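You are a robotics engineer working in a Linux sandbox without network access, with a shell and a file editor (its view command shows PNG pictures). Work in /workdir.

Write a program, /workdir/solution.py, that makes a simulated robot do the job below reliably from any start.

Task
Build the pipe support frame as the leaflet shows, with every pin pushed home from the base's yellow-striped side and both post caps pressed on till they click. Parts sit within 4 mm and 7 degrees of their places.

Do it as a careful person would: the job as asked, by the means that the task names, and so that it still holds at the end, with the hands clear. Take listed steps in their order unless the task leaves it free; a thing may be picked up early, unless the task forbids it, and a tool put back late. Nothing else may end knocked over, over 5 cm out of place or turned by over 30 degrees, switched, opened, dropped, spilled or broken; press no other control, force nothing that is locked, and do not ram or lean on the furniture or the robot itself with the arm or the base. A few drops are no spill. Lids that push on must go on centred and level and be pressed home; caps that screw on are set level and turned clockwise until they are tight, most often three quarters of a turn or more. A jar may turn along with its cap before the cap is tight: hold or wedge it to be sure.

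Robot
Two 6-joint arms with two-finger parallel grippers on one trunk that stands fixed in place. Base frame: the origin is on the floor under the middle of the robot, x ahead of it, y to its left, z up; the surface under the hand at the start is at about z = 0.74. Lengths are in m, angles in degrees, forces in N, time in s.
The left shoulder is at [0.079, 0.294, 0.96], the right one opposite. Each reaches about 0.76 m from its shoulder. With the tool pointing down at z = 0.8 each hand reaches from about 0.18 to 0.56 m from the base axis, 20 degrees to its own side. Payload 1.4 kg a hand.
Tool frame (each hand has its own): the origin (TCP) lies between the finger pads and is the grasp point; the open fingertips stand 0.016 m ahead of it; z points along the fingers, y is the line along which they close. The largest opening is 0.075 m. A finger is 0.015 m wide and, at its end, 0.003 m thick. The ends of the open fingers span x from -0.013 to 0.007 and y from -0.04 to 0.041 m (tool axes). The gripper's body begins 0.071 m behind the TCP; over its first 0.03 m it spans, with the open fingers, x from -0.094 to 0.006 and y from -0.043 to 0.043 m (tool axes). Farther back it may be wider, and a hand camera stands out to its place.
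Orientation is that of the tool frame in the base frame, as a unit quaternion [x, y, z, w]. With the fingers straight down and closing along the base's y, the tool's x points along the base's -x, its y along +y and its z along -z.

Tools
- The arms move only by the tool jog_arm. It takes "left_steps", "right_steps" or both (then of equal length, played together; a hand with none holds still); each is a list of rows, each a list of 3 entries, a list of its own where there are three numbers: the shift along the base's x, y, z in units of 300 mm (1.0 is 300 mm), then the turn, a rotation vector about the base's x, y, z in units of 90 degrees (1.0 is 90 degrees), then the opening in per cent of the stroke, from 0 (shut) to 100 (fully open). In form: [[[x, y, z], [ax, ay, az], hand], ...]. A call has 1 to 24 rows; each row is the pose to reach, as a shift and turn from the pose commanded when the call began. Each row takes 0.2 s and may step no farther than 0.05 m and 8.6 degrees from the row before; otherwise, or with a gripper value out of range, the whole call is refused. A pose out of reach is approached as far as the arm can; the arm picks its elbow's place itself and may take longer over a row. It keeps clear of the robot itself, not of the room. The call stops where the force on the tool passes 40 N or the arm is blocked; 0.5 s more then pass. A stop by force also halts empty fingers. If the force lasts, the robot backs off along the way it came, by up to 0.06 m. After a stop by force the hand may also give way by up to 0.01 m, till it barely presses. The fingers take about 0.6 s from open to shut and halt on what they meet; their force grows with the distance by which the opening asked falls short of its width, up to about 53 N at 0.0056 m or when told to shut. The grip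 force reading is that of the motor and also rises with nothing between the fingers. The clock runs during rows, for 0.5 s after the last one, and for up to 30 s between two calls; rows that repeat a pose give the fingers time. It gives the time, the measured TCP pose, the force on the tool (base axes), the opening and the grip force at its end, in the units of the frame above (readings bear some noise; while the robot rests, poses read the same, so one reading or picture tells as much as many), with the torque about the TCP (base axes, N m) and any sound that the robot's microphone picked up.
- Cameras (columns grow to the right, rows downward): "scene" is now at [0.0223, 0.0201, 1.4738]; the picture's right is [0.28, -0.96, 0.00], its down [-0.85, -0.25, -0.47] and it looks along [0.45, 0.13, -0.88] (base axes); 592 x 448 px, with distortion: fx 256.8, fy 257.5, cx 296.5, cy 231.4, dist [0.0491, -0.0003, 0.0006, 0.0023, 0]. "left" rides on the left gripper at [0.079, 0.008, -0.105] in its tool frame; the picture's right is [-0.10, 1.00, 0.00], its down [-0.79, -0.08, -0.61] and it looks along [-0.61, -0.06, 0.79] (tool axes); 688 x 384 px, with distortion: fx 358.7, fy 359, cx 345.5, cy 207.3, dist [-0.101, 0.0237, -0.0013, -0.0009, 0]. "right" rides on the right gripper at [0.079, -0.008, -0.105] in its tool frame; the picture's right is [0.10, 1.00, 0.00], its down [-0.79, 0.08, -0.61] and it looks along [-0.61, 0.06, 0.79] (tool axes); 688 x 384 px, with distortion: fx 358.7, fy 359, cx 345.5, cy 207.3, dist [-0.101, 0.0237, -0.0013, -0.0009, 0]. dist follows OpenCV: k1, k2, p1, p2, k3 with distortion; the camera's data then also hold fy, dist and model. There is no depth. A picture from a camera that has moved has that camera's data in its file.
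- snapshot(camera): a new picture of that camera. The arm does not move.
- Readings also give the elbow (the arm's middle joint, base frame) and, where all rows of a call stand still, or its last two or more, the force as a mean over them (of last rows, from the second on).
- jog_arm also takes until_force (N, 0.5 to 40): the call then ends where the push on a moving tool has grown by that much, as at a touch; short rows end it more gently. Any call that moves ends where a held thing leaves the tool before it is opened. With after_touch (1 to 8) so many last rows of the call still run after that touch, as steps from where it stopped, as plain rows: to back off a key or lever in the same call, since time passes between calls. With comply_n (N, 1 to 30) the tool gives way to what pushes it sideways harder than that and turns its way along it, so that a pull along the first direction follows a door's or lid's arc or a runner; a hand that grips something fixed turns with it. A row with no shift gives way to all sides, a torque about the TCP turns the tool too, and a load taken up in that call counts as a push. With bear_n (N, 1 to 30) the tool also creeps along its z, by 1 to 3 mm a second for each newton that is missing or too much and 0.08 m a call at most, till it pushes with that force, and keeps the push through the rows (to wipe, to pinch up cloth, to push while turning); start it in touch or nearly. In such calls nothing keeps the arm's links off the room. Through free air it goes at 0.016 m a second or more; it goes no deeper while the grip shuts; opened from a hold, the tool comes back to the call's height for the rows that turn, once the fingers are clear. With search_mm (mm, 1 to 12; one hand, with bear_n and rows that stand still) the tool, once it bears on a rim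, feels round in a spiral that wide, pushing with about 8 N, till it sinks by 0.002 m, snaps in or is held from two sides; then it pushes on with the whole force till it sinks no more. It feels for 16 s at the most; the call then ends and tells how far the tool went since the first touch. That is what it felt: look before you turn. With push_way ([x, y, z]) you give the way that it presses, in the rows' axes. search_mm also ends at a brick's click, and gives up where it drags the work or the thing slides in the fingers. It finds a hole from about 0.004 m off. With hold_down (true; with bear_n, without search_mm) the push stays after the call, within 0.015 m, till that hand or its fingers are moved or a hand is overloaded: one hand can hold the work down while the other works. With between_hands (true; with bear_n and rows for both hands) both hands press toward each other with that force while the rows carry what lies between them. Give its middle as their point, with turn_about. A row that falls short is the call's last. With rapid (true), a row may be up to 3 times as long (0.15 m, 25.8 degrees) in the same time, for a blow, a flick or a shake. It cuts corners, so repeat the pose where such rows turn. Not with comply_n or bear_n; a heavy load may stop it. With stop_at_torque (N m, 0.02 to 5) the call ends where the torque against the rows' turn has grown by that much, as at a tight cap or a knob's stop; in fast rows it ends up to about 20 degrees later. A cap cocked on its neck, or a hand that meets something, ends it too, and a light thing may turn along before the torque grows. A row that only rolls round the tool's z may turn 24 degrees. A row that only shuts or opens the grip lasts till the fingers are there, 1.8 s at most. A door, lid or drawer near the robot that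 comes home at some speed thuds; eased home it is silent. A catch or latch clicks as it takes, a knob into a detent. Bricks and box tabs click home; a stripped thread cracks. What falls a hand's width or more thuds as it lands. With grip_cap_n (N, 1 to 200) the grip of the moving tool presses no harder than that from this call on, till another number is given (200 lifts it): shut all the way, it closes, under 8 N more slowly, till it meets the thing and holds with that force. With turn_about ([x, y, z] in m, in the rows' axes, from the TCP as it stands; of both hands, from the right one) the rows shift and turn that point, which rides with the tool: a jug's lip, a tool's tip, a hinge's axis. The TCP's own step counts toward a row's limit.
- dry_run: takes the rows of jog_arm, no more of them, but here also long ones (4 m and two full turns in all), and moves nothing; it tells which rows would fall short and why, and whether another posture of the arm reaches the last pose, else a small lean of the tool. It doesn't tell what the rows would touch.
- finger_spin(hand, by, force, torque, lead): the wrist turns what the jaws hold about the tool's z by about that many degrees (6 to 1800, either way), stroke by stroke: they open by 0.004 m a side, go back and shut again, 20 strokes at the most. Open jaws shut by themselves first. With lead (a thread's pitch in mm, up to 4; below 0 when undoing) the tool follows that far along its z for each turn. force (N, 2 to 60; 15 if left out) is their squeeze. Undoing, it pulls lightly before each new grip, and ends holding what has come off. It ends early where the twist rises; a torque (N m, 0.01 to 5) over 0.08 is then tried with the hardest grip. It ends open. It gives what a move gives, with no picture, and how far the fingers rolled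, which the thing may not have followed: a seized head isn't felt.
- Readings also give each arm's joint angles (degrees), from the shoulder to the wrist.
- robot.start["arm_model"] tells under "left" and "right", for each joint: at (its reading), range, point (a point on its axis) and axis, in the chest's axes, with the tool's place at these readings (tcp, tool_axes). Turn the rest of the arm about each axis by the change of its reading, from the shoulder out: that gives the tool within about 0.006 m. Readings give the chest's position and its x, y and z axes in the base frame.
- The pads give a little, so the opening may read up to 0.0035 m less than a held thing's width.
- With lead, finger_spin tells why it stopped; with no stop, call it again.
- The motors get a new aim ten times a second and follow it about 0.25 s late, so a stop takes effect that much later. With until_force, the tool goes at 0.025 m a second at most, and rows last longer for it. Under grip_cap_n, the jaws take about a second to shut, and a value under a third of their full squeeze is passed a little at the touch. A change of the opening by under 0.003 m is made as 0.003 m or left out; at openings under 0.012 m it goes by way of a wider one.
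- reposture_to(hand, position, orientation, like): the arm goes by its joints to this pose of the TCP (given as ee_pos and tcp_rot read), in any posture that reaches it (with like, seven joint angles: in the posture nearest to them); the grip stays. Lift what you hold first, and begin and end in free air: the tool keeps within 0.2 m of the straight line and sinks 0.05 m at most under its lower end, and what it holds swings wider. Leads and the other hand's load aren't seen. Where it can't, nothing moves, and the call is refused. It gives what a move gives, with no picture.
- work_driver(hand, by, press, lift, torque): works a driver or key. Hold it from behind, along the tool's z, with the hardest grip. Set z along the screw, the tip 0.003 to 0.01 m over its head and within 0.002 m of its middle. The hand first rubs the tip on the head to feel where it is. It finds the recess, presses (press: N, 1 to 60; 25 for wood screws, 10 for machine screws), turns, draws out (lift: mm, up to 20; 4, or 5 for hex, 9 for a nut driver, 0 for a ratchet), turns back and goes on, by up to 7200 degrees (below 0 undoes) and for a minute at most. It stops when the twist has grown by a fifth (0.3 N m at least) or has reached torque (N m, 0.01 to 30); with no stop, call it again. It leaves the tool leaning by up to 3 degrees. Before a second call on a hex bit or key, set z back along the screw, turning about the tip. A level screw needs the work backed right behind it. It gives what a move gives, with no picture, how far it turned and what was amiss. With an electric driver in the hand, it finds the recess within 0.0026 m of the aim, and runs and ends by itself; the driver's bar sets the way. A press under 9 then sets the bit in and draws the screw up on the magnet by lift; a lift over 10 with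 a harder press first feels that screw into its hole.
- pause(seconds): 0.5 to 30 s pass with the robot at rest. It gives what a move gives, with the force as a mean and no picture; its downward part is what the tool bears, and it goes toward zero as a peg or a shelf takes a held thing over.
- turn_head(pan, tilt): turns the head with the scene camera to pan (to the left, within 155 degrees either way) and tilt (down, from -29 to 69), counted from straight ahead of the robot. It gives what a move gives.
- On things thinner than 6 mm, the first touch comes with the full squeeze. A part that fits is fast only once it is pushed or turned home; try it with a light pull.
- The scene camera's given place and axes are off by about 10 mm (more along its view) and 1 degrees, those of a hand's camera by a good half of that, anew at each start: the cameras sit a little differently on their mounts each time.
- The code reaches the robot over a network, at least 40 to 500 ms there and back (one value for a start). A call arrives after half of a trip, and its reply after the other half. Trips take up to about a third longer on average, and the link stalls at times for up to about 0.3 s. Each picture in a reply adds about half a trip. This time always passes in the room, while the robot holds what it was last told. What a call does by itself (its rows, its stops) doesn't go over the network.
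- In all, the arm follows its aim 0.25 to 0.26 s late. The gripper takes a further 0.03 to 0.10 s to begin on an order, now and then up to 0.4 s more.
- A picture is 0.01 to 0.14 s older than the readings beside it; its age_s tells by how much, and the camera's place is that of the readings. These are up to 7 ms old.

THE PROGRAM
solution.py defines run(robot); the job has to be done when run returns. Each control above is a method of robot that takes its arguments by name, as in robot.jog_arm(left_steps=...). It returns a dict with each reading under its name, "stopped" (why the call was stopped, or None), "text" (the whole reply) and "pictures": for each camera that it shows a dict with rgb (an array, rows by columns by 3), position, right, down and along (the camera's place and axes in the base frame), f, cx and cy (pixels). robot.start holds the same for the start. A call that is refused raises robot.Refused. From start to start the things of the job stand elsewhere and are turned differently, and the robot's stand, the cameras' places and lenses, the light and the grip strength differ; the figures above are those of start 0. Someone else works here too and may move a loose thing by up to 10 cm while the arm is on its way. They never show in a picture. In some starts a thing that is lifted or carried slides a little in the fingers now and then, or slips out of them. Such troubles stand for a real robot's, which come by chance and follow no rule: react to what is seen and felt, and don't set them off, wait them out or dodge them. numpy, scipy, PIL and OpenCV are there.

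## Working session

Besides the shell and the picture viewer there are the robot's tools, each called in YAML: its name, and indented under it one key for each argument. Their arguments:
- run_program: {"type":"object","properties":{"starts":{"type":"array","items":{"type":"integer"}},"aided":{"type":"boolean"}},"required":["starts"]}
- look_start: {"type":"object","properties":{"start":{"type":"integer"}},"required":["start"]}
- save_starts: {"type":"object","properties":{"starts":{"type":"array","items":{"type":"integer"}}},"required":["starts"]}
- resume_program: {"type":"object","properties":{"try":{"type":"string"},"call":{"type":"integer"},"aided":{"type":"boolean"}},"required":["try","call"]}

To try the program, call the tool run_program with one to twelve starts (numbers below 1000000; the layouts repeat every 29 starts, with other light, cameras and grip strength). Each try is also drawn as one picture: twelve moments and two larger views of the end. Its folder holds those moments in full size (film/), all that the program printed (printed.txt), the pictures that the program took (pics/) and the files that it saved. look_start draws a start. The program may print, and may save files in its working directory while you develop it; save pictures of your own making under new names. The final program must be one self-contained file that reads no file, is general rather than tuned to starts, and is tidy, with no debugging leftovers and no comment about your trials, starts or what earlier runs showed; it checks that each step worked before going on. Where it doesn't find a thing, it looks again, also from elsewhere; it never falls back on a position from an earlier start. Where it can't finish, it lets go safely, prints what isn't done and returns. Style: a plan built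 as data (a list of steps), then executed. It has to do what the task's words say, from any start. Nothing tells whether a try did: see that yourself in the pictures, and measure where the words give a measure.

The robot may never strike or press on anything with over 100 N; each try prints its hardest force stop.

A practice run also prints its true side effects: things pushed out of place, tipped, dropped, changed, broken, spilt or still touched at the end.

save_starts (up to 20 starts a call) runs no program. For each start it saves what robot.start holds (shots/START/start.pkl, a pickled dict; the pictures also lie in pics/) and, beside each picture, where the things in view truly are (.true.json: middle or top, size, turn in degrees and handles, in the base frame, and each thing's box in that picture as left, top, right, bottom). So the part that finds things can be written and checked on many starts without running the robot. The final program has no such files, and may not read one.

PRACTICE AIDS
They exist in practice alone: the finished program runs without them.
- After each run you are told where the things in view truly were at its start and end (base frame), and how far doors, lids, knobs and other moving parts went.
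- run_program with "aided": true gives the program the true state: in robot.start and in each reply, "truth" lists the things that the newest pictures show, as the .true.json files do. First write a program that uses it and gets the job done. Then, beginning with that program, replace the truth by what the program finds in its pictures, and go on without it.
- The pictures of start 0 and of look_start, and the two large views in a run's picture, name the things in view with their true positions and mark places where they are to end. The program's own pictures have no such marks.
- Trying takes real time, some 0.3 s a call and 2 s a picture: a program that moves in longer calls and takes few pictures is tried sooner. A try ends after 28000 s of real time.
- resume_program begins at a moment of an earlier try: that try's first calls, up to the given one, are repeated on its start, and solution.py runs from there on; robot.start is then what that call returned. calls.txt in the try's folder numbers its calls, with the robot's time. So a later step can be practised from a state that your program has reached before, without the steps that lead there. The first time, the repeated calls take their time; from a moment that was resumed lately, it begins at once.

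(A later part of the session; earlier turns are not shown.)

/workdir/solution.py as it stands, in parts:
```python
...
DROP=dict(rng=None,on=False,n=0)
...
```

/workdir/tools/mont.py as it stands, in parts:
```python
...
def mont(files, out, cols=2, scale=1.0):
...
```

```bash
cd /workdir && cat tools/tail.py | head -120; cat tools/drop.py; grep -n "cradle" runs/045_start378/notes.txt | grep -E "tilt (9|8|17|18)[0-9]" | head
```

```text
# ---- development only
import pickle, time, traceback, zlib
np.set_printoptions(precision=2, suppress=True, linewidth=200)
KIND={'frame base':'base','frame post':'post','frame crossbar':'bar','frame pin':'pin','pipe cradle':'cradle','post cap':'cap'}
CALLS=[]; NOTES=[]; FITS=[]; BENCH=[]; EYES={}
def note(*a): NOTES.append(f'[{len(CALLS)}] '+' '.join(str(x) for x in a))
class Logged:
    def __init__(s,robot): s.robot=robot; s.start=robot.start; s.Refused=robot.Refused
    def __getattr__(s,name):
        def call(**kw):
            r=getattr(s.robot,name)(**kw); CALLS.append((name,kw,r))
            extra=[l for l in r['text'].split('\n') if any(w in l for w in ('heard','stopped','reach','thud','left the'))and not l.startswith('stops so far')]
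            if extra: note('!!',extra)
            if name=='snapshot' and 'truth' in r and BENCH: compare(r['truth'])
            return r
        return call
def true_pose(t):
    k=KIND[t['name']]; h={'pin':0,'base':.0285,'post':.095,'bar':.015,'cradle':.015,'cap':.0115}[k]
    P=pose(t['centre'])@spin(EZ,t['yaw'])
    if k=='pin': return P@spin(EZ,90)@spin(EY,t['tilt']-90)
    return P@spin(EX,t['tilt'])@shift(z=-h)
MID={'pin':0,'base':.0285,'post':.095,'bar':.015,'cradle':.015,'cap':.0115}
LAST={}
def compare(T):
    b=BENCH[0]
    for arm in b.arms:
        if arm.load:
            P=b.place(arm.load)@shift(z=MID[arm.load.kind]); c=[t for t in T if KIND.get(t['name'])==arm.load.kind]
            if c:
                t=min(c,key=lambda t:np.linalg.norm(t['centre']-P[:3,3]))
                ax=P[:3,0 if arm.load.kind=='pin' else 2]
                note('     truth-belief',arm.load.kind,((t['centre']-P[:3,3])/MM).round(0),'tilt',t['tilt'],round(np.degrees(np.arccos(ax[2])),1),'yaw',t['yaw'],round(heading(P)-90*(arm.load.kind=='pin'),1))
def mmdeg(s): return np.r_[s[:3]/MM,s[3:]/DEG].round(1)
_match=Bench.match
def match(self,picture,thing,slack=0):
    eye=self.eye(picture); prior=(eye.inverse()@self.guess(thing)).mean
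    f=_match(self,picture,thing,slack); EYES[picture.call]=eye.mean
    if f.points>=12:
        FITS.append(dict(call=picture.call,kind=thing.kind,prior=prior,place=f.place,support=f.support,points=f.points,surprise=f.surprise,wide=np.ndim(slack)>0,held=isinstance(thing.parent,Arm),eye=picture.arm and picture.arm.name,blockers=[(p,[x.corners for x in so],m) for p,so,m in picture.blockers]))
        if not np.ndim(slack): note('   fit',picture.call+1,picture.arm and picture.arm.name,thing.kind,'held' if isinstance(thing.parent,Arm) else '',f'n{f.points} sup {f.support:.2f} sur {f.surprise:.1f} fr {f.freedom:.1f}'+(' FEW' if f.points<12+15*f.freedom else ''),mmdeg(step_between(prior,f.place)))
    return f
Bench.match=match
_snap=Bench.snap
def snap(self,arm=None):
    p=_snap(self,arm); p.call=len(CALLS)-1; return p
Bench.snap=snap
_follow=Bench.follow
def follow(self,pictures,thing,slack):
    a=self.belief.means[thing]; m=_follow(self,pictures,thing,slack)
    if m: note('  MOVED',thing.kind,mmdeg(step_between(a,self.belief.means[thing])))
    return m
Bench.follow=follow
def traced(cls,name,show=lambda *a:'',after=None):
    old=getattr(cls,name)
    def new(self,*a,**k):
        if show: note(name,show(self,*a))
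        r=old(self,*a,**k)
        if after: note(' ',name,'->',after(self,r,*a))
        return r
    setattr(cls,name,new)
xyz=lambda g:g[:3,3].round(3).tolist()
traced(Arm,'travel',lambda s,g,*a:f'{s.name} {xyz(g)}')
traced(Arm,'probe',None,lambda s,r,g,w,*a:f'short {r/MM:.1f} side {(np.cross((g-s.tool)[:3,3],w)/MM).round(1)}')
traced(Arm,'lean',None,lambda s,r,t,p,f:f'{np.linalg.norm(f):.0f} N read {r[s.name+"_wrist_force"]} off {mmdeg(step_between(t,s.tool))}')
traced(Handler,'take',lambda s,g:f'{g.arm.name} {g.part.kind} cost {g.cost:.1f} hold {g.hold} {(GRIPS[g.part.kind].holds[g.hold]@pose(PAD))[:3,3]*1000} lean {np.degrees(np.arccos(-GRIPS[g.part.kind].holds[g.hold][2,2])):.0f} twin {g.twin} cant {g.cant} way {g.way}')
traced(Handler,'drag_out',lambda s,p:p.kind,lambda s,r,p:f'{r} {xyz(s.bench.place(p))}')
traced(Handler,'set_down',lambda s,a,p:f'{a.load.kind} {xyz(p)}')
traced(Builder,'mount',lambda s,sl:'======== '+sl.name)
traced(Builder,'inspect',None,lambda s,r,sl,*a:f'{sl.name} {r and np.round(r,1)}')
traced(Builder,'doubts_at_mouth',None,lambda s,r,*a:np.round(np.array(r)/MM,2))
traced(Builder,'ease',None,lambda s,r,p:f'{xyz(p)} {heading(p):.0f} {r:.1f}')
traced(Mover,'haul',lambda s,h:f'======== {xyz(h.path[0])} {heading(h.path[0]):.0f} to {xyz(h.path[-1])} {heading(h.path[-1]):.0f}',lambda s,r,h:f'{xyz(s.bench.place(s.base))} {heading(s.bench.place(s.base)):.1f}')
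traced(Mover,'felt',None,lambda s,r,h:r.round(3).tolist())
_print=print
SAID=[]
def print(*a):
    note('PRINT',*a); t=' '.join(map(str,a)).replace(' up with its striped side to the robot','')[:85]
    if (t not in SAID and len(SAID)<6) or t.startswith(('Not','The')): _print(f'[{len(CALLS)}]',t.replace('fit the ','').replace(' mm in the','')[:70])
    SAID.append(t)
_init=Bench.__init__
def init(self,robot): _init(self,robot); BENCH.append(self)
Bench.__init__=init
def dump():
    for n,k,r in CALLS:
        for p in r.get('pictures',{}).values():
            if n!='snapshot': p.pop('rgb',None)
    pickle.dump(dict(calls=CALLS,fits=FITS,eyes=EYES),open('log.pkl','wb')); open('notes.txt','w').write('\n'.join(NOTES)+'\n')
_run=run
def run(robot):
    t0=time.process_time()
    try: _run(Logged(robot))
    except Exception: note(traceback.format_exc()); _print(traceback.format_exc()[-600:])
    finally: _print('cpu',round(time.process_time()-t0),'calls',len(CALLS)); dump()
BUILDER=[]; DUMPS=[0]
_binit=Builder.__init__
def binit(self,*a): _binit(self,*a); BUILDER.append(self)
Builder.__init__=binit
class _P(pickle.Pickler):
    def persistent_id(s,o):
        if isinstance(o,Shape): return ([k for k,v in SHAPES.items() if v is o]+[None])[0] and 'S:'+[k for k,v in SHAPES.items() if v is o][0]
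        if isinstance(o,Logged): return 'robot'
        if isinstance(o,type) and o.__name__ in globals() and globals()[o.__name__] is o and o.__module__==Arm.__module__: return 'C:'+o.__name__
        if type(o).__name__=='function' and o.__name__=='<lambda>': return 'lambda'
_sinit=Setback.__init__
def sinit(self,*a):
    Exception.__init__(self,*a)
    if DUMPS[0]<20 and BUILDER:
        import sys
        DUMPS[0]+=1; loc={k:v for k,v in sys._getframe(1).f_locals.items() if not callable(v) and type(v).__name__!='generator'}
        try: _P(open(f'state_{len(CALLS)}.pkl','wb')).dump((BUILDER[0],loc))
        except Exception as e: note('dump failed',e)
Setback.__init__=sinit
_sg=Arm.set_grip
def sg(self,opening,touching=False):
    _sg(self,opening,touching)
    if opening==0 and touching: note('  pinch',self.name,round(self.width,1))
Arm.set_grip=sg

# dev only: lets a carried part fall now and then, to exercise the recovery
DROP=dict(rng=None,on=False,n=0)
_feed=Builder.feed
def feed(self,arm,slot):
    if DROP['rng'] is None: DROP['rng']=np.random.default_rng(zlib.crc32(self.bench.robot.start['pictures']['scene']['rgb'].tobytes()))
    rng=DROP['rng']
    if DROP['n']<5 and rng.random()<{'pin':.07,'post':.15,'bar':.3,'cradle':.4,'cap':.4}[slot.kind]:
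        DROP['n']+=1
        route=[arm.joints,*arm.route(self.tool_for(arm,slot,self.best_twin(arm,slot),slot.travel+HOVER),())]
        path=np.vstack([joint_line(a,b,0.03)[1:] for a,b in zip(route,route[1:])])
        k=1+int(rng.uniform(.1,1)*(len(path)-1))
        for q in path[:k][::-1][::1][::-1]: arm.swing(q)
        _print(f'[{len(CALLS)}] DROP',slot.kind,xyz(self.bench.place(arm.load))); note('DROP',slot.kind,xyz(self.bench.place(arm.load)))
        try: arm.set_grip(arm.width+25); self.bench.robot.pause(seconds=1); arm.set_grip(0)
        except Setback: arm.set_grip(0)
        raise Setback('dropped')
    return _feed(self,arm,slot)
Builder.feed=feed
1116:[1540]      truth-belief cradle [ 2. -8.  1.] tilt 180 179.7 yaw 96.0 -84.2
1120:[1544]      truth-belief cradle [  0. -11.  -3.] tilt 90 89.6 yaw 1.0 179.8
1130:[1573]      truth-belief cradle [ 0. -9. -1.] tilt 90 89.8 yaw 0.0 0.1
1157:[1632]      truth-belief cradle [ 1. -6.  2.] tilt 171 170.9 yaw 135.0 -45.3
1161:[1637]      truth-belief cradle [ 2. -8.  1.] tilt 91 90.2 yaw 1.0 -179.9
1170:[1662]      truth-belief cradle [ 3. -7. -0.] tilt 90 89.9 yaw 0.0 0.4
1409:[1924]      truth-belief cradle [-1. -8.  1.] tilt 89 89.7 yaw -135.0 -134.8
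1420:[1955]      truth-belief cradle [ 2. -8. -0.] tilt 90 90.2 yaw -136.0 -135.9
1658:[2222]      truth-belief cradle [-1. -8. -1.] tilt 89 90.2 yaw -135.0 -134.9
1669:[2255]      truth-belief cradle [ 2. -7.  0.] tilt 90 90.0 yaw -134.0 -135.5
```

```bash
cd /workdir && P=runs/045_start378/pics; tools/py - <<'E'
import cv2,numpy as np
P='runs/045_start378/pics/'
def c(f,x,y,w=230,h=150,s=3.4):
    i=cv2.imread(P+f); x0=max(0,x-w//2);y0=max(0,y-h//2); i=i[y0:y0+h,x0:x0+w]; i=cv2.resize(i,None,fx=s,fy=s,interpolation=cv2.INTER_CUBIC); return i
import sys; sys.path.insert(0,'tools'); from mont import mont
mont([P+f for f in ('1587_right.png','1595_left.png','1598_left.png','1629_right.png','771_left.png','779_left.png','734_right.png','737_right.png')],'view/a.png',2,1.1)
E
```

```text
(no output)
```

View /workdir/view/a.png

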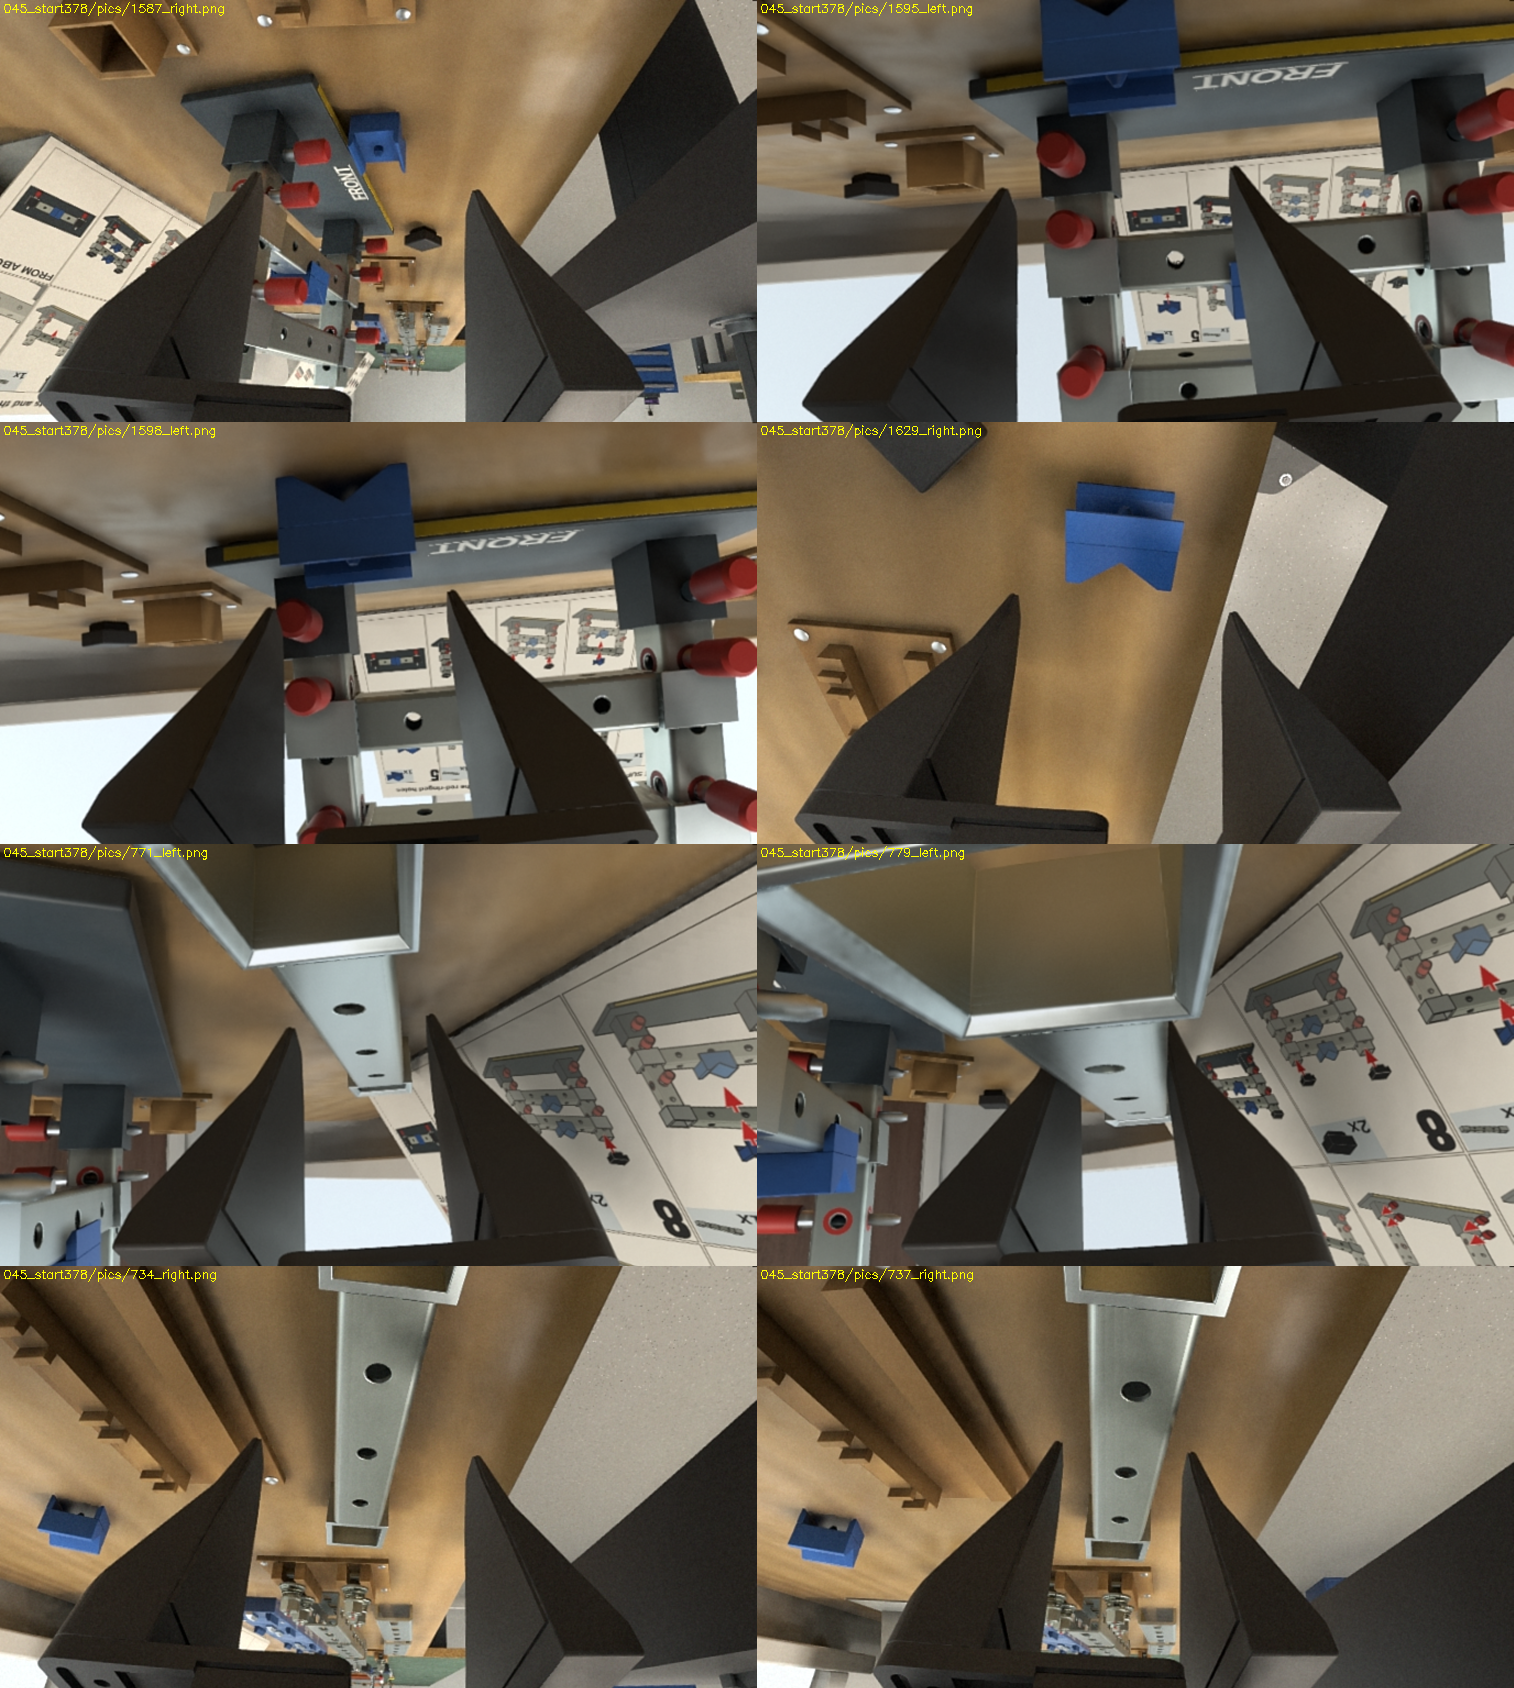

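```bash
cd /workdir && tools/dv && grep -c "DROP" solution.py; grep -n "linalg\.\(solve\|inv\|cholesky\|eig\|svd\|lstsq\)" src/*.py
```

```text
0
src/30_fit.py:136:        stiffness = np.linalg.inv(block_diag(cov, outline.flaw.mean()))
src/30_fit.py:144:            step = np.linalg.solve(info + stiffness, pull + stiffness @ back)
src/30_fit.py:159:    root = np.linalg.cholesky(cov)
src/30_fit.py:161:    _, sizes, ways = np.linalg.svd(moves / np.sqrt(len(moves)), full_matrices=False)
src/40_belief.py:61:        return self.doubt(guess) - across @ np.linalg.solve(slope @ self.cov @ slope.T + noise, across.T)
src/40_belief.py:65:        soften = np.linalg.inv(np.eye(6) + found.info @ floor)
src/40_belief.py:69:        gain = across @ np.linalg.inv(np.eye(6) + info @ guess.slope @ across)
src/55_bench.py:249:                    noises.append(np.linalg.inv((jacobian.T * outline.weight) @ jacobian + np.eye(6)) + FIT_FLOOR)
src/78_build.py:227:        across = np.linalg.svd(way[None])[2][1:]
```

run_program:
  starts: [386,387,388,389,390,391,392,393,394,395,396,397]

```text
start 386: the program ran to its end; ended at 1428 s after 1087 calls; force stops 0; side effects: none; picture: runs/046_start386/film.png
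truly, at the start (base frame, m): frame base middle [0.349, 0.084, 0.768], turned -15.0 degrees; frame post middle [0.432, 0.416, 0.835], turned -177.0 degrees; frame pin middle [0.338, 0.382, 0.763], turned -90.0 degrees; frame pin middle [0.338, 0.33, 0.763], turned -90.0 degrees; frame pin middle [0.338, 0.278, 0.763], turned -90.0 degrees; frame crossbar middle [0.234, 0.312, 0.755], turned -90.0 degrees; pipe cradle middle [0.492, 0.427, 0.755], turned -114.0 degrees; frame post middle [0.643, -0.368, 0.835], turned 165.0 degrees; frame pin middle [0.338, -0.218, 0.763], turned -90.0 degrees; frame pin middle [0.338, -0.27, 0.763], turned -90.0 degrees; frame pin middle [0.338, -0.322, 0.763], turned -90.0 degrees; frame crossbar middle [0.212, -0.254, 0.755], turned -84.0 degrees; pipe cradle middle [0.451, -0.297, 0.755], turned 18.0 degrees; post cap middle [0.541, 0.246, 0.751], turned 113.0 degrees; post cap middle [0.31, -0.065, 0.751], turned -167.0 degrees; leaflet middle [0.643, -0.01, 0.873], turned -87.0 degrees
truly, at the end (base frame, m): frame base middle [0.451, 0.064, 0.768], turned -98.0 degrees; frame post middle [0.464, 0.163, 0.847], turned 172.0 degrees; frame pin middle [0.456, 0.164, 0.886], turned -97.0 degrees; frame pin middle [0.456, 0.164, 0.816], turned -97.0 degrees; frame pin middle [0.451, 0.164, 0.782], turned -99.0 degrees; frame crossbar middle [0.451, 0.064, 0.836], turned -98.0 degrees; pipe cradle middle [0.451, 0.065, 0.854], turned -98.0 degrees; frame post middle [0.437, -0.036, 0.847], turned -98.0 degrees; frame pin middle [0.425, -0.034, 0.782], turned -88.0 degrees; frame pin middle [0.43, -0.035, 0.816], turned -98.0 degrees; frame pin middle [0.43, -0.034, 0.886], turned -98.0 degrees; frame crossbar middle [0.451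, 0.063, 0.906], turned 82.0 degrees; pipe cradle middle [0.451, 0.064, 0.924], turned 82.0 degrees; post cap middle [0.437, -0.036, 0.945], turned 172.0 degrees; post cap middle [0.464, 0.163, 0.945], turned -97.0 degrees; lock bolt middle [0.262, 0.594, 0.772], turned -90.0 degrees
[1087] The frame is built.
cpu 124 calls 1087

start 387: the program ran to its end; ended at 1560 s after 1030 calls; force stops 0; side effects: none; picture: runs/046_start387/film.png
truly, at the start (base frame, m): frame base middle [0.389, -0.067, 0.768], turned 31.0 degrees; frame post middle [0.634, 0.18, 0.799], turned -11.0 degrees; frame pin middle [0.388, 0.282, 0.763], turned -90.0 degrees; frame pin middle [0.388, 0.23, 0.763], turned -90.0 degrees; frame pin middle [0.388, 0.178, 0.763], turned -90.0 degrees; frame crossbar middle [0.277, 0.231, 0.755], turned -94.0 degrees; pipe cradle middle [0.586, 0.326, 0.755], turned 13.0 degrees; frame post middle [0.363, -0.248, 0.835], turned -86.0 degrees; frame pin middle [0.388, -0.318, 0.763], turned -90.0 degrees; frame pin middle [0.388, -0.37, 0.763], turned -90.0 degrees; frame pin middle [0.388, -0.422, 0.763], turned -90.0 degrees; frame crossbar middle [0.237, -0.378, 0.755], turned -87.0 degrees; pipe cradle middle [0.351, -0.482, 0.755], turned -135.0 degrees; post cap middle [0.588, 0.42, 0.751], turned -31.0 degrees; post cap middle [0.625, -0.465, 0.751], turned -134.0 degrees
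truly, at the end (base frame, m): frame base middle [0.455, -0.099, 0.768], turned -83.0 degrees; frame post middle [0.466, -0.199, 0.847], turned 7.0 degrees; frame pin middle [0.436, 0.0, 0.886], turned -84.0 degrees; frame pin middle [0.436, 0.0, 0.816], turned -84.0 degrees; frame pin middle [0.431, -0.002, 0.782], turned -85.0 degrees; frame crossbar middle [0.455, -0.099, 0.906], turned -83.0 degrees; pipe cradle middle [0.456, -0.099, 0.924], turned -83.0 degrees; frame post middle [0.443, 0.0, 0.847], turned 96.0 degrees; frame pin middle [0.453, -0.2, 0.782], turned -83.0 degrees; frame pin middle [0.458, -0.2, 0.886], turned -83.0 degrees; frame pin middle [0.457, -0.199, 0.816], turned -83.0 degrees; frame crossbar middle [0.455, -0.099, 0.836], turned 97.0 degrees; pipe cradle middle [0.455, -0.099, 0.854], turned -83.0 degrees; post cap middle [0.466, -0.199, 0.945], turned 97.0 degrees; post cap middle [0.443, 0.0, 0.945], turned 6.0 degrees; lock bolt middle [0.312, 0.494, 0.772], turned -90.0 degrees
[874] cap on the right post: a cap isn't where it was
[1030] The frame is built.
cpu 153 calls 1030

start 388: the program ran to its end; ended at 1704 s after 1137 calls; force stops 0; side effects: none; picture: runs/046_start388/film.png
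truly, at the start (base frame, m): frame base middle [0.514, 0.089, 0.768], turned 88.0 degrees; frame post middle [0.65, 0.326, 0.835], turned 115.0 degrees; frame pin middle [0.388, 0.382, 0.763], turned -90.0 degrees; frame pin middle [0.388, 0.33, 0.763], turned -90.0 degrees; frame pin middle [0.388, 0.278, 0.763], turned -90.0 degrees; frame crossbar middle [0.287, 0.311, 0.755], turned -91.0 degrees; pipe cradle middle [0.525, 0.358, 0.755], turned 103.0 degrees; frame post middle [0.489, -0.094, 0.835], turned 81.0 degrees; frame pin middle [0.388, -0.218, 0.763], turned -90.0 degrees; frame pin middle [0.388, -0.27, 0.763], turned -90.0 degrees; frame pin middle [0.388, -0.322, 0.763], turned -90.0 degrees; frame crossbar middle [0.287, -0.176, 0.755], turned -100.0 degrees; pipe cradle middle [0.677, -0.332, 0.755], turned 97.0 degrees; post cap middle [0.315, 0.489, 0.751], turned 106.0 degrees; post cap middle [0.427, -0.126, 0.751], turned 171.0 degrees; leaflet middle [0.709, 0.0, 0.873], turned -89.0 degrees
truly, at the end (base frame, m): frame base middle [0.447, 0.056, 0.768], turned -100.0 degrees; frame post middle [0.465, 0.154, 0.847], turned 80.0 degrees; frame pin middle [0.417, -0.041, 0.782], turned -102.0 degrees; frame pin middle [0.457, 0.155, 0.816], turned -100.0 degrees; frame pin middle [0.452, 0.156, 0.782], turned -102.0 degrees; frame crossbar middle [0.447, 0.056, 0.836], turned -100.0 degrees; pipe cradle middle [0.447, 0.056, 0.854], turned 80.0 degrees; frame post middle [0.43, -0.043, 0.847], turned 80.0 degrees; frame pin middle [0.422, -0.041, 0.886], turned -99.0 degrees; frame pin middle [0.422, -0.042, 0.816], turned -99.0 degrees; frame pin middle [0.457, 0.156, 0.886], turned -100.0 degrees; frame crossbar middle [0.447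, 0.055, 0.906], turned -100.0 degrees; pipe cradle middle [0.448, 0.055, 0.924], turned -101.0 degrees; post cap middle [0.465, 0.154, 0.945], turned -100.0 degrees; post cap middle [0.43, -0.043, 0.945], turned 170.0 degrees; lock bolt middle [0.312, 0.594, 0.772], turned -90.0 degrees
[613] lower crossbar: stopped in row 1 (left hand): the held thing left the 
[1137] The frame is built.
cpu 147 calls 1137

start 389: the program ran to its end; ended at 1528 s after 1010 calls; force stops 0; side effects: none; picture: runs/046_start389/film.png
truly, at the start (base frame, m): frame base middle [0.395, 0.0, 0.768], turned 102.0 degrees; frame post middle [0.431, 0.385, 0.835], turned -130.0 degrees; frame pin middle [0.338, 0.332, 0.763], turned -90.0 degrees; frame pin middle [0.338, 0.28, 0.763], turned -90.0 degrees; frame pin middle [0.338, 0.228, 0.763], turned -90.0 degrees; frame crossbar middle [0.241, 0.227, 0.755], turned -80.0 degrees; pipe cradle middle [0.52, 0.296, 0.755], turned 40.0 degrees; frame post middle [0.517, -0.005, 0.835], turned 98.0 degrees; frame pin middle [0.338, -0.268, 0.763], turned -90.0 degrees; frame pin middle [0.338, -0.32, 0.763], turned -90.0 degrees; frame pin middle [0.338, -0.372, 0.763], turned -90.0 degrees; frame crossbar middle [0.217, -0.324, 0.755], turned -86.0 degrees; pipe cradle middle [0.622, -0.215, 0.755], turned -18.0 degrees; post cap middle [0.517, 0.167, 0.751], turned 61.0 degrees; post cap middle [0.586, -0.355, 0.751], turned -52.0 degrees; leaflet middle [0.684, 0.049, 0.873], turned -95.0 degrees
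truly, at the end (base frame, m): frame base middle [0.449, -0.057, 0.768], turned -83.0 degrees; frame post middle [0.46, -0.156, 0.847], turned 96.0 degrees; frame pin middle [0.431, 0.041, 0.886], turned -83.0 degrees; frame pin middle [0.43, 0.041, 0.816], turned -82.0 degrees; frame pin middle [0.425, 0.041, 0.782], turned -92.0 degrees; frame crossbar middle [0.449, -0.056, 0.906], turned -84.0 degrees; pipe cradle middle [0.45, -0.057, 0.854], turned -84.0 degrees; frame post middle [0.438, 0.042, 0.847], turned 96.0 degrees; frame pin middle [0.452, -0.157, 0.816], turned -82.0 degrees; frame pin middle [0.447, -0.157, 0.781], turned -81.0 degrees; frame pin middle [0.452, -0.156, 0.886], turned -83.0 degrees; frame crossbar middle [0.449, -0.057, 0.836], turned -84.0 degrees; pipe cradle middle [0.449, -0.057, 0.924], turned 96.0 degrees; post cap middle [0.438, 0.042, 0.945], turned 96.0 degrees; post cap middle [0.46, -0.156, 0.945], turned 6.0 degrees; lock bolt middle [0.262, 0.544, 0.772], turned -90.0 degrees
[536] cradle on the lower crossbar: a cradle isn't where it was
[1010] The frame is built.
cpu 114 calls 1010

start 390: the program ran to its end; ended at 1128 s after 837 calls; force stops 0; side effects: none; picture: runs/046_start390/film.png
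truly, at the start (base frame, m): frame base middle [0.44, 0.103, 0.768], turned -94.0 degrees; frame post middle [0.55, 0.198, 0.835], turned -130.0 degrees; frame pin middle [0.388, 0.432, 0.763], turned -90.0 degrees; frame pin middle [0.388, 0.38, 0.763], turned -90.0 degrees; frame pin middle [0.388, 0.328, 0.763], turned -90.0 degrees; frame crossbar middle [0.281, 0.329, 0.755], turned -85.0 degrees; pipe cradle middle [0.595, 0.472, 0.755], turned 144.0 degrees; frame post middle [0.545, -0.301, 0.835], turned -105.0 degrees; frame pin middle [0.388, -0.168, 0.763], turned -90.0 degrees; frame pin middle [0.388, -0.22, 0.763], turned -90.0 degrees; frame pin middle [0.388, -0.272, 0.763], turned -90.0 degrees; frame crossbar middle [0.27, -0.235, 0.755], turned -96.0 degrees; pipe cradle middle [0.634, -0.29, 0.755], turned 135.0 degrees; post cap middle [0.352, 0.554, 0.751], turned 169.0 degrees; post cap middle [0.529, -0.075, 0.751], turned -96.0 degrees; leaflet middle [0.713, 0.198, 0.873], turned -87.0 degrees
truly, at the end (base frame, m): frame base middle [0.44, 0.103, 0.768], turned -94.0 degrees; frame post middle [0.448, 0.203, 0.847], turned -95.0 degrees; frame pin middle [0.44, 0.203, 0.886], turned -94.0 degrees; frame pin middle [0.44, 0.203, 0.816], turned -95.0 degrees; frame pin middle [0.435, 0.204, 0.782], turned -102.0 degrees; frame crossbar middle [0.44, 0.103, 0.836], turned -95.0 degrees; pipe cradle middle [0.441, 0.104, 0.854], turned 85.0 degrees; frame post middle [0.432, 0.004, 0.847], turned -94.0 degrees; frame pin middle [0.425, 0.004, 0.816], turned -95.0 degrees; frame pin middle [0.42, 0.004, 0.782], turned -86.0 degrees; frame pin middle [0.425, 0.004, 0.886], turned -94.0 degrees; frame crossbar middle [0.44, 0.103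, 0.906], turned -94.0 degrees; pipe cradle middle [0.441, 0.103, 0.924], turned -94.0 degrees; post cap middle [0.448, 0.203, 0.945], turned -95.0 degrees; post cap middle [0.432, 0.004, 0.945], turned -94.0 degrees; lock bolt middle [0.312, 0.644, 0.772], turned -90.0 degrees
[837] The frame is built.
cpu 121 calls 837

start 391: the program ran to its end; ended at 1380 s after 1069 calls; force stops 0; side effects: none; picture: runs/046_start391/film.png
truly, at the start (base frame, m): frame base middle [0.573, -0.053, 0.768], turned -98.0 degrees; frame post middle [0.672, 0.25, 0.835], turned -106.0 degrees; frame pin middle [0.488, 0.282, 0.763], turned -90.0 degrees; frame pin middle [0.488, 0.23, 0.763], turned -90.0 degrees; frame pin middle [0.488, 0.178, 0.763], turned -90.0 degrees; frame crossbar middle [0.343, 0.107, 0.755], turned -96.0 degrees; pipe cradle middle [0.381, 0.358, 0.755], turned -9.0 degrees; frame post middle [0.405, -0.109, 0.835], turned 67.0 degrees; frame pin middle [0.488, -0.318, 0.763], turned -90.0 degrees; frame pin middle [0.488, -0.37, 0.763], turned -90.0 degrees; frame pin middle [0.488, -0.422, 0.763], turned -90.0 degrees; frame crossbar middle [0.381, -0.378, 0.755], turned -81.0 degrees; pipe cradle middle [0.434, -0.216, 0.755], turned -168.0 degrees; post cap middle [0.574, 0.213, 0.751], turned -150.0 degrees; post cap middle [0.577, -0.241, 0.751], turned 59.0 degrees
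truly, at the end (base frame, m): frame base middle [0.442, -0.1, 0.768], turned -83.0 degrees; frame post middle [0.455, -0.199, 0.847], turned -173.0 degrees; frame pin middle [0.447, -0.2, 0.886], turned -81.0 degrees; frame pin middle [0.416, -0.002, 0.782], turned -84.0 degrees; frame pin middle [0.421, -0.001, 0.886], turned -83.0 degrees; frame crossbar middle [0.442, -0.1, 0.906], turned -82.0 degrees; pipe cradle middle [0.443, -0.101, 0.924], turned -82.0 degrees; frame post middle [0.428, 0.0, 0.847], turned 8.0 degrees; frame pin middle [0.421, -0.002, 0.816], turned -82.0 degrees; frame pin middle [0.447, -0.199, 0.816], turned -82.0 degrees; frame pin middle [0.442, -0.2, 0.782], turned -81.0 degrees; frame crossbar middle [0.442, -0.1, 0.836], turned 98.0 degrees; pipe cradle middle [0.442, -0.1, 0.854], turned -83.0 degrees; post cap middle [0.428, 0.0, 0.945], turned -172.0 degrees; post cap middle [0.455, -0.199, 0.945], turned 7.0 degrees; lock bolt middle [0.412, 0.494, 0.772], turned -90.0 degrees
[1069] The frame is built.
cpu 132 calls 1069

start 392: the program ran to its end; ended at 1399 s after 948 calls; force stops 0; side effects: none; picture: runs/046_start392/film.png
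truly, at the start (base frame, m): frame base middle [0.379, -0.108, 0.768], turned -92.0 degrees; frame post middle [0.379, 0.313, 0.761], turned 61.0 degrees; frame pin middle [0.306, 0.282, 0.758], turned -93.0 degrees; frame pin middle [0.338, 0.23, 0.763], turned -90.0 degrees; frame pin middle [0.338, 0.178, 0.763], turned -90.0 degrees; frame crossbar middle [0.213, 0.248, 0.755], turned -79.0 degrees; pipe cradle middle [0.627, 0.232, 0.755], turned 138.0 degrees; frame post middle [0.631, -0.363, 0.835], turned 179.0 degrees; frame pin middle [0.338, -0.318, 0.763], turned -90.0 degrees; frame pin middle [0.338, -0.37, 0.763], turned -90.0 degrees; frame pin middle [0.338, -0.422, 0.763], turned -90.0 degrees; frame crossbar middle [0.229, -0.254, 0.755], turned -88.0 degrees; pipe cradle middle [0.234, -0.494, 0.755], turned -105.0 degrees; post cap middle [0.587, 0.358, 0.751], turned -99.0 degrees; post cap middle [0.481, -0.48, 0.751], turned 150.0 degrees; leaflet middle [0.672, -0.07, 0.873], turned -89.0 degrees
truly, at the end (base frame, m): frame base middle [0.436, -0.1, 0.768], turned -82.0 degrees; frame post middle [0.45, -0.199, 0.847], turned 98.0 degrees; frame pin middle [0.442, -0.201, 0.886], turned -82.0 degrees; frame pin middle [0.409, -0.003, 0.782], turned -84.0 degrees; frame pin middle [0.414, -0.002, 0.816], turned -81.0 degrees; frame crossbar middle [0.436, -0.099, 0.906], turned -82.0 degrees; pipe cradle middle [0.437, -0.1, 0.854], turned -82.0 degrees; frame post middle [0.422, -0.001, 0.847], turned -172.0 degrees; frame pin middle [0.437, -0.201, 0.782], turned -74.0 degrees; frame pin middle [0.442, -0.2, 0.816], turned -80.0 degrees; frame pin middle [0.415, -0.002, 0.886], turned -81.0 degrees; frame crossbar middle [0.436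, -0.1, 0.836], turned 98.0 degrees; pipe cradle middle [0.436, -0.099, 0.924], turned -82.0 degrees; post cap middle [0.45, -0.199, 0.945], turned 8.0 degrees; post cap middle [0.422, -0.001, 0.945], turned -172.0 degrees; lock bolt middle [0.262, 0.494, 0.772], turned -90.0 degrees
[425] cradle on the lower crossbar: the cradle isn't between the fingers
[948] The frame is built.
cpu 132 calls 948

start 393: the program ran to its end; ended at 1533 s after 1155 calls; force stops 0; side effects: none; picture: runs/046_start393/film.png
truly, at the start (base frame, m): frame base middle [0.458, -0.008, 0.768], turned 88.0 degrees; frame post middle [0.348, 0.063, 0.835], turned -59.0 degrees; frame pin middle [0.388, 0.282, 0.763], turned -90.0 degrees; frame pin middle [0.388, 0.23, 0.763], turned -90.0 degrees; frame pin middle [0.388, 0.178, 0.763], turned -90.0 degrees; frame crossbar middle [0.243, 0.246, 0.755], turned -89.0 degrees; pipe cradle middle [0.632, 0.26, 0.755], turned -107.0 degrees; frame post middle [0.627, -0.356, 0.835], turned -45.0 degrees; frame pin middle [0.388, -0.318, 0.763], turned -90.0 degrees; frame pin middle [0.388, -0.37, 0.763], turned -90.0 degrees; frame pin middle [0.388, -0.422, 0.763], turned -90.0 degrees; frame crossbar middle [0.336, -0.137, 0.755], turned 79.0 degrees; pipe cradle middle [0.586, -0.422, 0.755], turned -66.0 degrees; post cap middle [0.545, 0.332, 0.751], turned 132.0 degrees; post cap middle [0.488, -0.394, 0.751], turned -140.0 degrees; lock bolt middle [0.312, 0.494, 0.772], turned -90.0 degrees
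truly, at the end (base frame, m): frame base middle [0.458, -0.09, 0.768], turned -79.0 degrees; frame post middle [0.439, 0.008, 0.847], turned 101.0 degrees; frame pin middle [0.469, -0.19, 0.816], turned -80.0 degrees; frame pin middle [0.464, -0.19, 0.782], turned -80.0 degrees; frame pin middle [0.426, 0.006, 0.781], turned -78.0 degrees; frame crossbar middle [0.458, -0.09, 0.906], turned -79.0 degrees; pipe cradle middle [0.459, -0.091, 0.924], turned -79.0 degrees; frame post middle [0.477, -0.188, 0.847], turned 11.0 degrees; frame pin middle [0.432, 0.007, 0.816], turned -79.0 degrees; frame pin middle [0.432, 0.007, 0.886], turned -81.0 degrees; frame pin middle [0.469, -0.19, 0.886], turned -79.0 degrees; frame crossbar middle [0.458, -0.089, 0.836], turned 101.0 degrees; pipe cradle middle [0.459, -0.089, 0.854], turned -79.0 degrees; post cap middle [0.439, 0.008, 0.945], turned 101.0 degrees; post cap middle [0.477, -0.188, 0.945], turned -169.0 degrees; lock bolt middle [0.312, 0.494, 0.772], turned -90.0 degrees
[1155] The frame is built.
cpu 147 calls 1155

start 394: the program ran to its end; ended at 1423 s after 1084 calls; force stops 0; side effects: none; picture: runs/046_start394/film.png
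truly, at the start (base frame, m): frame base middle [0.478, 0.084, 0.768], turned -86.0 degrees; frame post middle [0.379, 0.124, 0.835], turned -180.0 degrees; frame pin middle [0.338, 0.432, 0.763], turned -90.0 degrees; frame pin middle [0.338, 0.38, 0.763], turned -90.0 degrees; frame pin middle [0.338, 0.328, 0.763], turned -90.0 degrees; frame crossbar middle [0.214, 0.409, 0.755], turned -91.0 degrees; pipe cradle middle [0.492, 0.436, 0.755], turned 40.0 degrees; frame post middle [0.589, -0.202, 0.835], turned 45.0 degrees; frame pin middle [0.338, -0.168, 0.763], turned -90.0 degrees; frame pin middle [0.338, -0.22, 0.763], turned -90.0 degrees; frame pin middle [0.338, -0.272, 0.763], turned -90.0 degrees; frame crossbar middle [0.232, -0.179, 0.755], turned -84.0 degrees; pipe cradle middle [0.228, -0.344, 0.755], turned 11.0 degrees; post cap middle [0.535, 0.517, 0.751], turned -169.0 degrees; post cap middle [0.267, 0.003, 0.751], turned -116.0 degrees; leaflet middle [0.683, 0.128, 0.873], turned -97.0 degrees
truly, at the end (base frame, m): frame base middle [0.445, 0.105, 0.768], turned -99.0 degrees; frame post middle [0.461, 0.204, 0.847], turned -99.0 degrees; frame pin middle [0.422, 0.007, 0.886], turned -99.0 degrees; frame pin middle [0.453, 0.205, 0.886], turned -99.0 degrees; frame pin middle [0.453, 0.205, 0.816], turned -100.0 degrees; frame crossbar middle [0.445, 0.105, 0.836], turned -99.0 degrees; pipe cradle middle [0.445, 0.105, 0.854], turned 81.0 degrees; frame post middle [0.429, 0.006, 0.847], turned -9.0 degrees; frame pin middle [0.417, 0.008, 0.782], turned -92.0 degrees; frame pin middle [0.421, 0.007, 0.816], turned -96.0 degrees; frame pin middle [0.447, 0.206, 0.781], turned -98.0 degrees; frame crossbar middle [0.445,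 0.105, 0.906], turned -99.0 degrees; pipe cradle middle [0.446, 0.105, 0.924], turned -99.0 degrees; post cap middle [0.429, 0.006, 0.945], turned -9.0 degrees; post cap middle [0.461, 0.204, 0.945], turned -9.0 degrees; lock bolt middle [0.262, 0.644, 0.772], turned -90.0 degrees
[1084] The frame is built.
cpu 146 calls 1084

start 395: the program ran to its end; ended at 1504 s after 1010 calls; force stops 0; side effects: none; picture: runs/046_start395/film.png
truly, at the start (base frame, m): frame base middle [0.57, -0.013, 0.768], turned -92.0 degrees; frame post middle [0.701, 0.305, 0.835], turned 107.0 degrees; frame pin middle [0.438, 0.332, 0.763], turned -90.0 degrees; frame pin middle [0.438, 0.28, 0.763], turned -90.0 degrees; frame pin middle [0.438, 0.228, 0.763], turned -90.0 degrees; frame crossbar middle [0.327, 0.337, 0.755], turned 86.0 degrees; pipe cradle middle [0.415, 0.053, 0.755], turned -148.0 degrees; frame post middle [0.424, -0.146, 0.835], turned 77.0 degrees; frame pin middle [0.438, -0.268, 0.763], turned -90.0 degrees; frame pin middle [0.438, -0.32, 0.763], turned -90.0 degrees; frame pin middle [0.438, -0.372, 0.763], turned -90.0 degrees; frame crossbar middle [0.343, -0.27, 0.755], turned -94.0 degrees; pipe cradle middle [0.626, -0.346, 0.755], turned -81.0 degrees; post cap middle [0.43, 0.425, 0.751], turned -108.0 degrees; post cap middle [0.703, -0.345, 0.751], turned -6.0 degrees
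truly, at the end (base frame, m): frame base middle [0.448, -0.049, 0.768], turned -82.0 degrees; frame post middle [0.462, -0.148, 0.847], turned 8.0 degrees; frame pin middle [0.426, 0.049, 0.816], turned -83.0 degrees; frame pin middle [0.454, -0.149, 0.816], turned -83.0 degrees; frame pin middle [0.426, 0.049, 0.886], turned -83.0 degrees; frame crossbar middle [0.448, -0.049, 0.906], turned -82.0 degrees; pipe cradle middle [0.449, -0.05, 0.854], turned 98.0 degrees; frame post middle [0.433, 0.05, 0.847], turned 8.0 degrees; frame pin middle [0.421, 0.049, 0.782], turned -80.0 degrees; frame pin middle [0.449, -0.15, 0.781], turned -80.0 degrees; frame pin middle [0.455, -0.15, 0.886], turned -80.0 degrees; frame crossbar middle [0.448, -0.049, 0.836], turned 98.0 degrees; pipe cradle middle [0.449, -0.049, 0.924], turned -82.0 degrees; post cap middle [0.433, 0.05, 0.945], turned -172.0 degrees; post cap middle [0.462, -0.148, 0.945], turned 9.0 degrees; lock bolt middle [0.362, 0.544, 0.772], turned -90.0 degrees
[1010] The frame is built.
cpu 126 calls 1010

start 396: the program ran to its end; ended at 1426 s after 939 calls; force stops 0; side effects: none; picture: runs/046_start396/film.png
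truly, at the start (base frame, m): frame base middle [0.438, 0.024, 0.768], turned -89.0 degrees; frame post middle [0.533, 0.143, 0.835], turned -18.0 degrees; frame pin middle [0.388, 0.382, 0.763], turned -90.0 degrees; frame pin middle [0.388, 0.33, 0.763], turned -90.0 degrees; frame pin middle [0.388, 0.278, 0.763], turned -90.0 degrees; frame crossbar middle [0.254, 0.23, 0.755], turned -89.0 degrees; pipe cradle middle [0.324, 0.111, 0.755], turned 180.0 degrees; frame post middle [0.324, -0.104, 0.835], turned 124.0 degrees; frame pin middle [0.388, -0.218, 0.763], turned -90.0 degrees; frame pin middle [0.388, -0.27, 0.763], turned -90.0 degrees; frame pin middle [0.388, -0.322, 0.763], turned -90.0 degrees; frame crossbar middle [0.265, -0.267, 0.755], turned -79.0 degrees; pipe cradle middle [0.475, -0.351, 0.755], turned 77.0 degrees; post cap middle [0.358, 0.209, 0.751], turned -127.0 degrees; post cap middle [0.586, -0.343, 0.751], turned 14.0 degrees; leaflet middle [0.728, 0.141, 0.873], turned -88.0 degrees
truly, at the end (base frame, m): frame base middle [0.446, 0.058, 0.768], turned -98.0 degrees; frame post middle [0.459, 0.157, 0.847], turned -8.0 degrees; frame pin middle [0.452, 0.157, 0.816], turned -97.0 degrees; frame pin middle [0.446, 0.158, 0.782], turned -98.0 degrees; frame pin middle [0.426, -0.041, 0.816], turned -96.0 degrees; frame crossbar middle [0.446, 0.057, 0.836], turned 83.0 degrees; pipe cradle middle [0.446, 0.056, 0.854], turned -97.0 degrees; frame post middle [0.433, -0.042, 0.847], turned -7.0 degrees; frame pin middle [0.421, -0.04, 0.782], turned -96.0 degrees; frame pin middle [0.452, 0.158, 0.886], turned -98.0 degrees; frame pin middle [0.425, -0.041, 0.886], turned -98.0 degrees; frame crossbar middle [0.446,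 0.057, 0.906], turned -98.0 degrees; pipe cradle middle [0.447, 0.057, 0.924], turned 82.0 degrees; post cap middle [0.459, 0.157, 0.945], turned 82.0 degrees; post cap middle [0.433, -0.042, 0.945], turned -8.0 degrees; lock bolt middle [0.312, 0.594, 0.772], turned -90.0 degrees
[224] right post: stopped in row 7 (right hand): the held thing left the too
[939] The frame is built.
cpu 132 calls 939

start 397: the program ran to its end; ended at 1982 s after 1220 calls; force stops 4, the hardest at 60 N; side effects: none; picture: runs/046_start397/film.png
truly, at the start (base frame, m): frame base middle [0.371, -0.034, 0.768], turned -100.0 degrees; frame post middle [0.508, 0.334, 0.835], turned -128.0 degrees; frame pin middle [0.338, 0.332, 0.763], turned -90.0 degrees; frame pin middle [0.338, 0.28, 0.763], turned -90.0 degrees; frame pin middle [0.338, 0.228, 0.763], turned -90.0 degrees; frame crossbar middle [0.244, 0.217, 0.755], turned -94.0 degrees; pipe cradle middle [0.429, 0.167, 0.755], turned -123.0 degrees; frame post middle [0.222, -0.143, 0.835], turned 23.0 degrees; frame pin middle [0.338, -0.268, 0.763], turned -90.0 degrees; frame pin middle [0.338, -0.32, 0.763], turned -90.0 degrees; frame pin middle [0.338, -0.372, 0.763], turned -90.0 degrees; frame crossbar middle [0.219, -0.315, 0.755], turned -93.0 degrees; pipe cradle middle [0.513, -0.151, 0.755], turned -62.0 degrees; post cap middle [0.492, 0.079, 0.751], turned 9.0 degrees; post cap middle [0.322, -0.456, 0.751], turned 129.0 degrees; leaflet middle [0.667, 0.004, 0.873], turned -87.0 degrees
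truly, at the end (base frame, m): frame base middle [0.439, -0.051, 0.768], turned -82.0 degrees; frame post middle [0.453, -0.15, 0.847], turned -172.0 degrees; frame pin middle [0.418, 0.047, 0.886], turned 100.0 degrees; frame pin middle [0.418, 0.048, 0.816], turned -82.0 degrees; frame pin middle [0.413, 0.046, 0.782], turned -81.0 degrees; frame crossbar middle [0.439, -0.051, 0.906], turned -82.0 degrees; pipe cradle middle [0.44, -0.051, 0.924], turned -82.0 degrees; frame post middle [0.426, 0.048, 0.847], turned 8.0 degrees; frame pin middle [0.445, -0.151, 0.886], turned -82.0 degrees; frame pin middle [0.44, -0.151, 0.781], turned -80.0 degrees; frame pin middle [0.444, -0.151, 0.816], turned -82.0 degrees; frame crossbar middle [0.44, -0.051, 0.836], turned 98.0 degrees; pipe cradle middle [0.44, -0.051, 0.854], turned -83.0 degrees; post cap middle [0.426, 0.048, 0.945], turned 98.0 degrees; post cap middle [0.453, -0.15, 0.945], turned -172.0 degrees; lock bolt middle [0.262, 0.544, 0.772], turned -90.0 degrees
[456] pin at 65 left post: stopped in row 4 (left hand): the held thing l
[471] pin at 65 left post: stopped in row 2 (left hand): the force on the
[554] pin at 65 right post: stopped in row 3 (left hand): the force on th
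[756] pin at 135 left post: something keeps the fingers off a pin
[1220] The frame is built.
cpu 142 calls 1220
```

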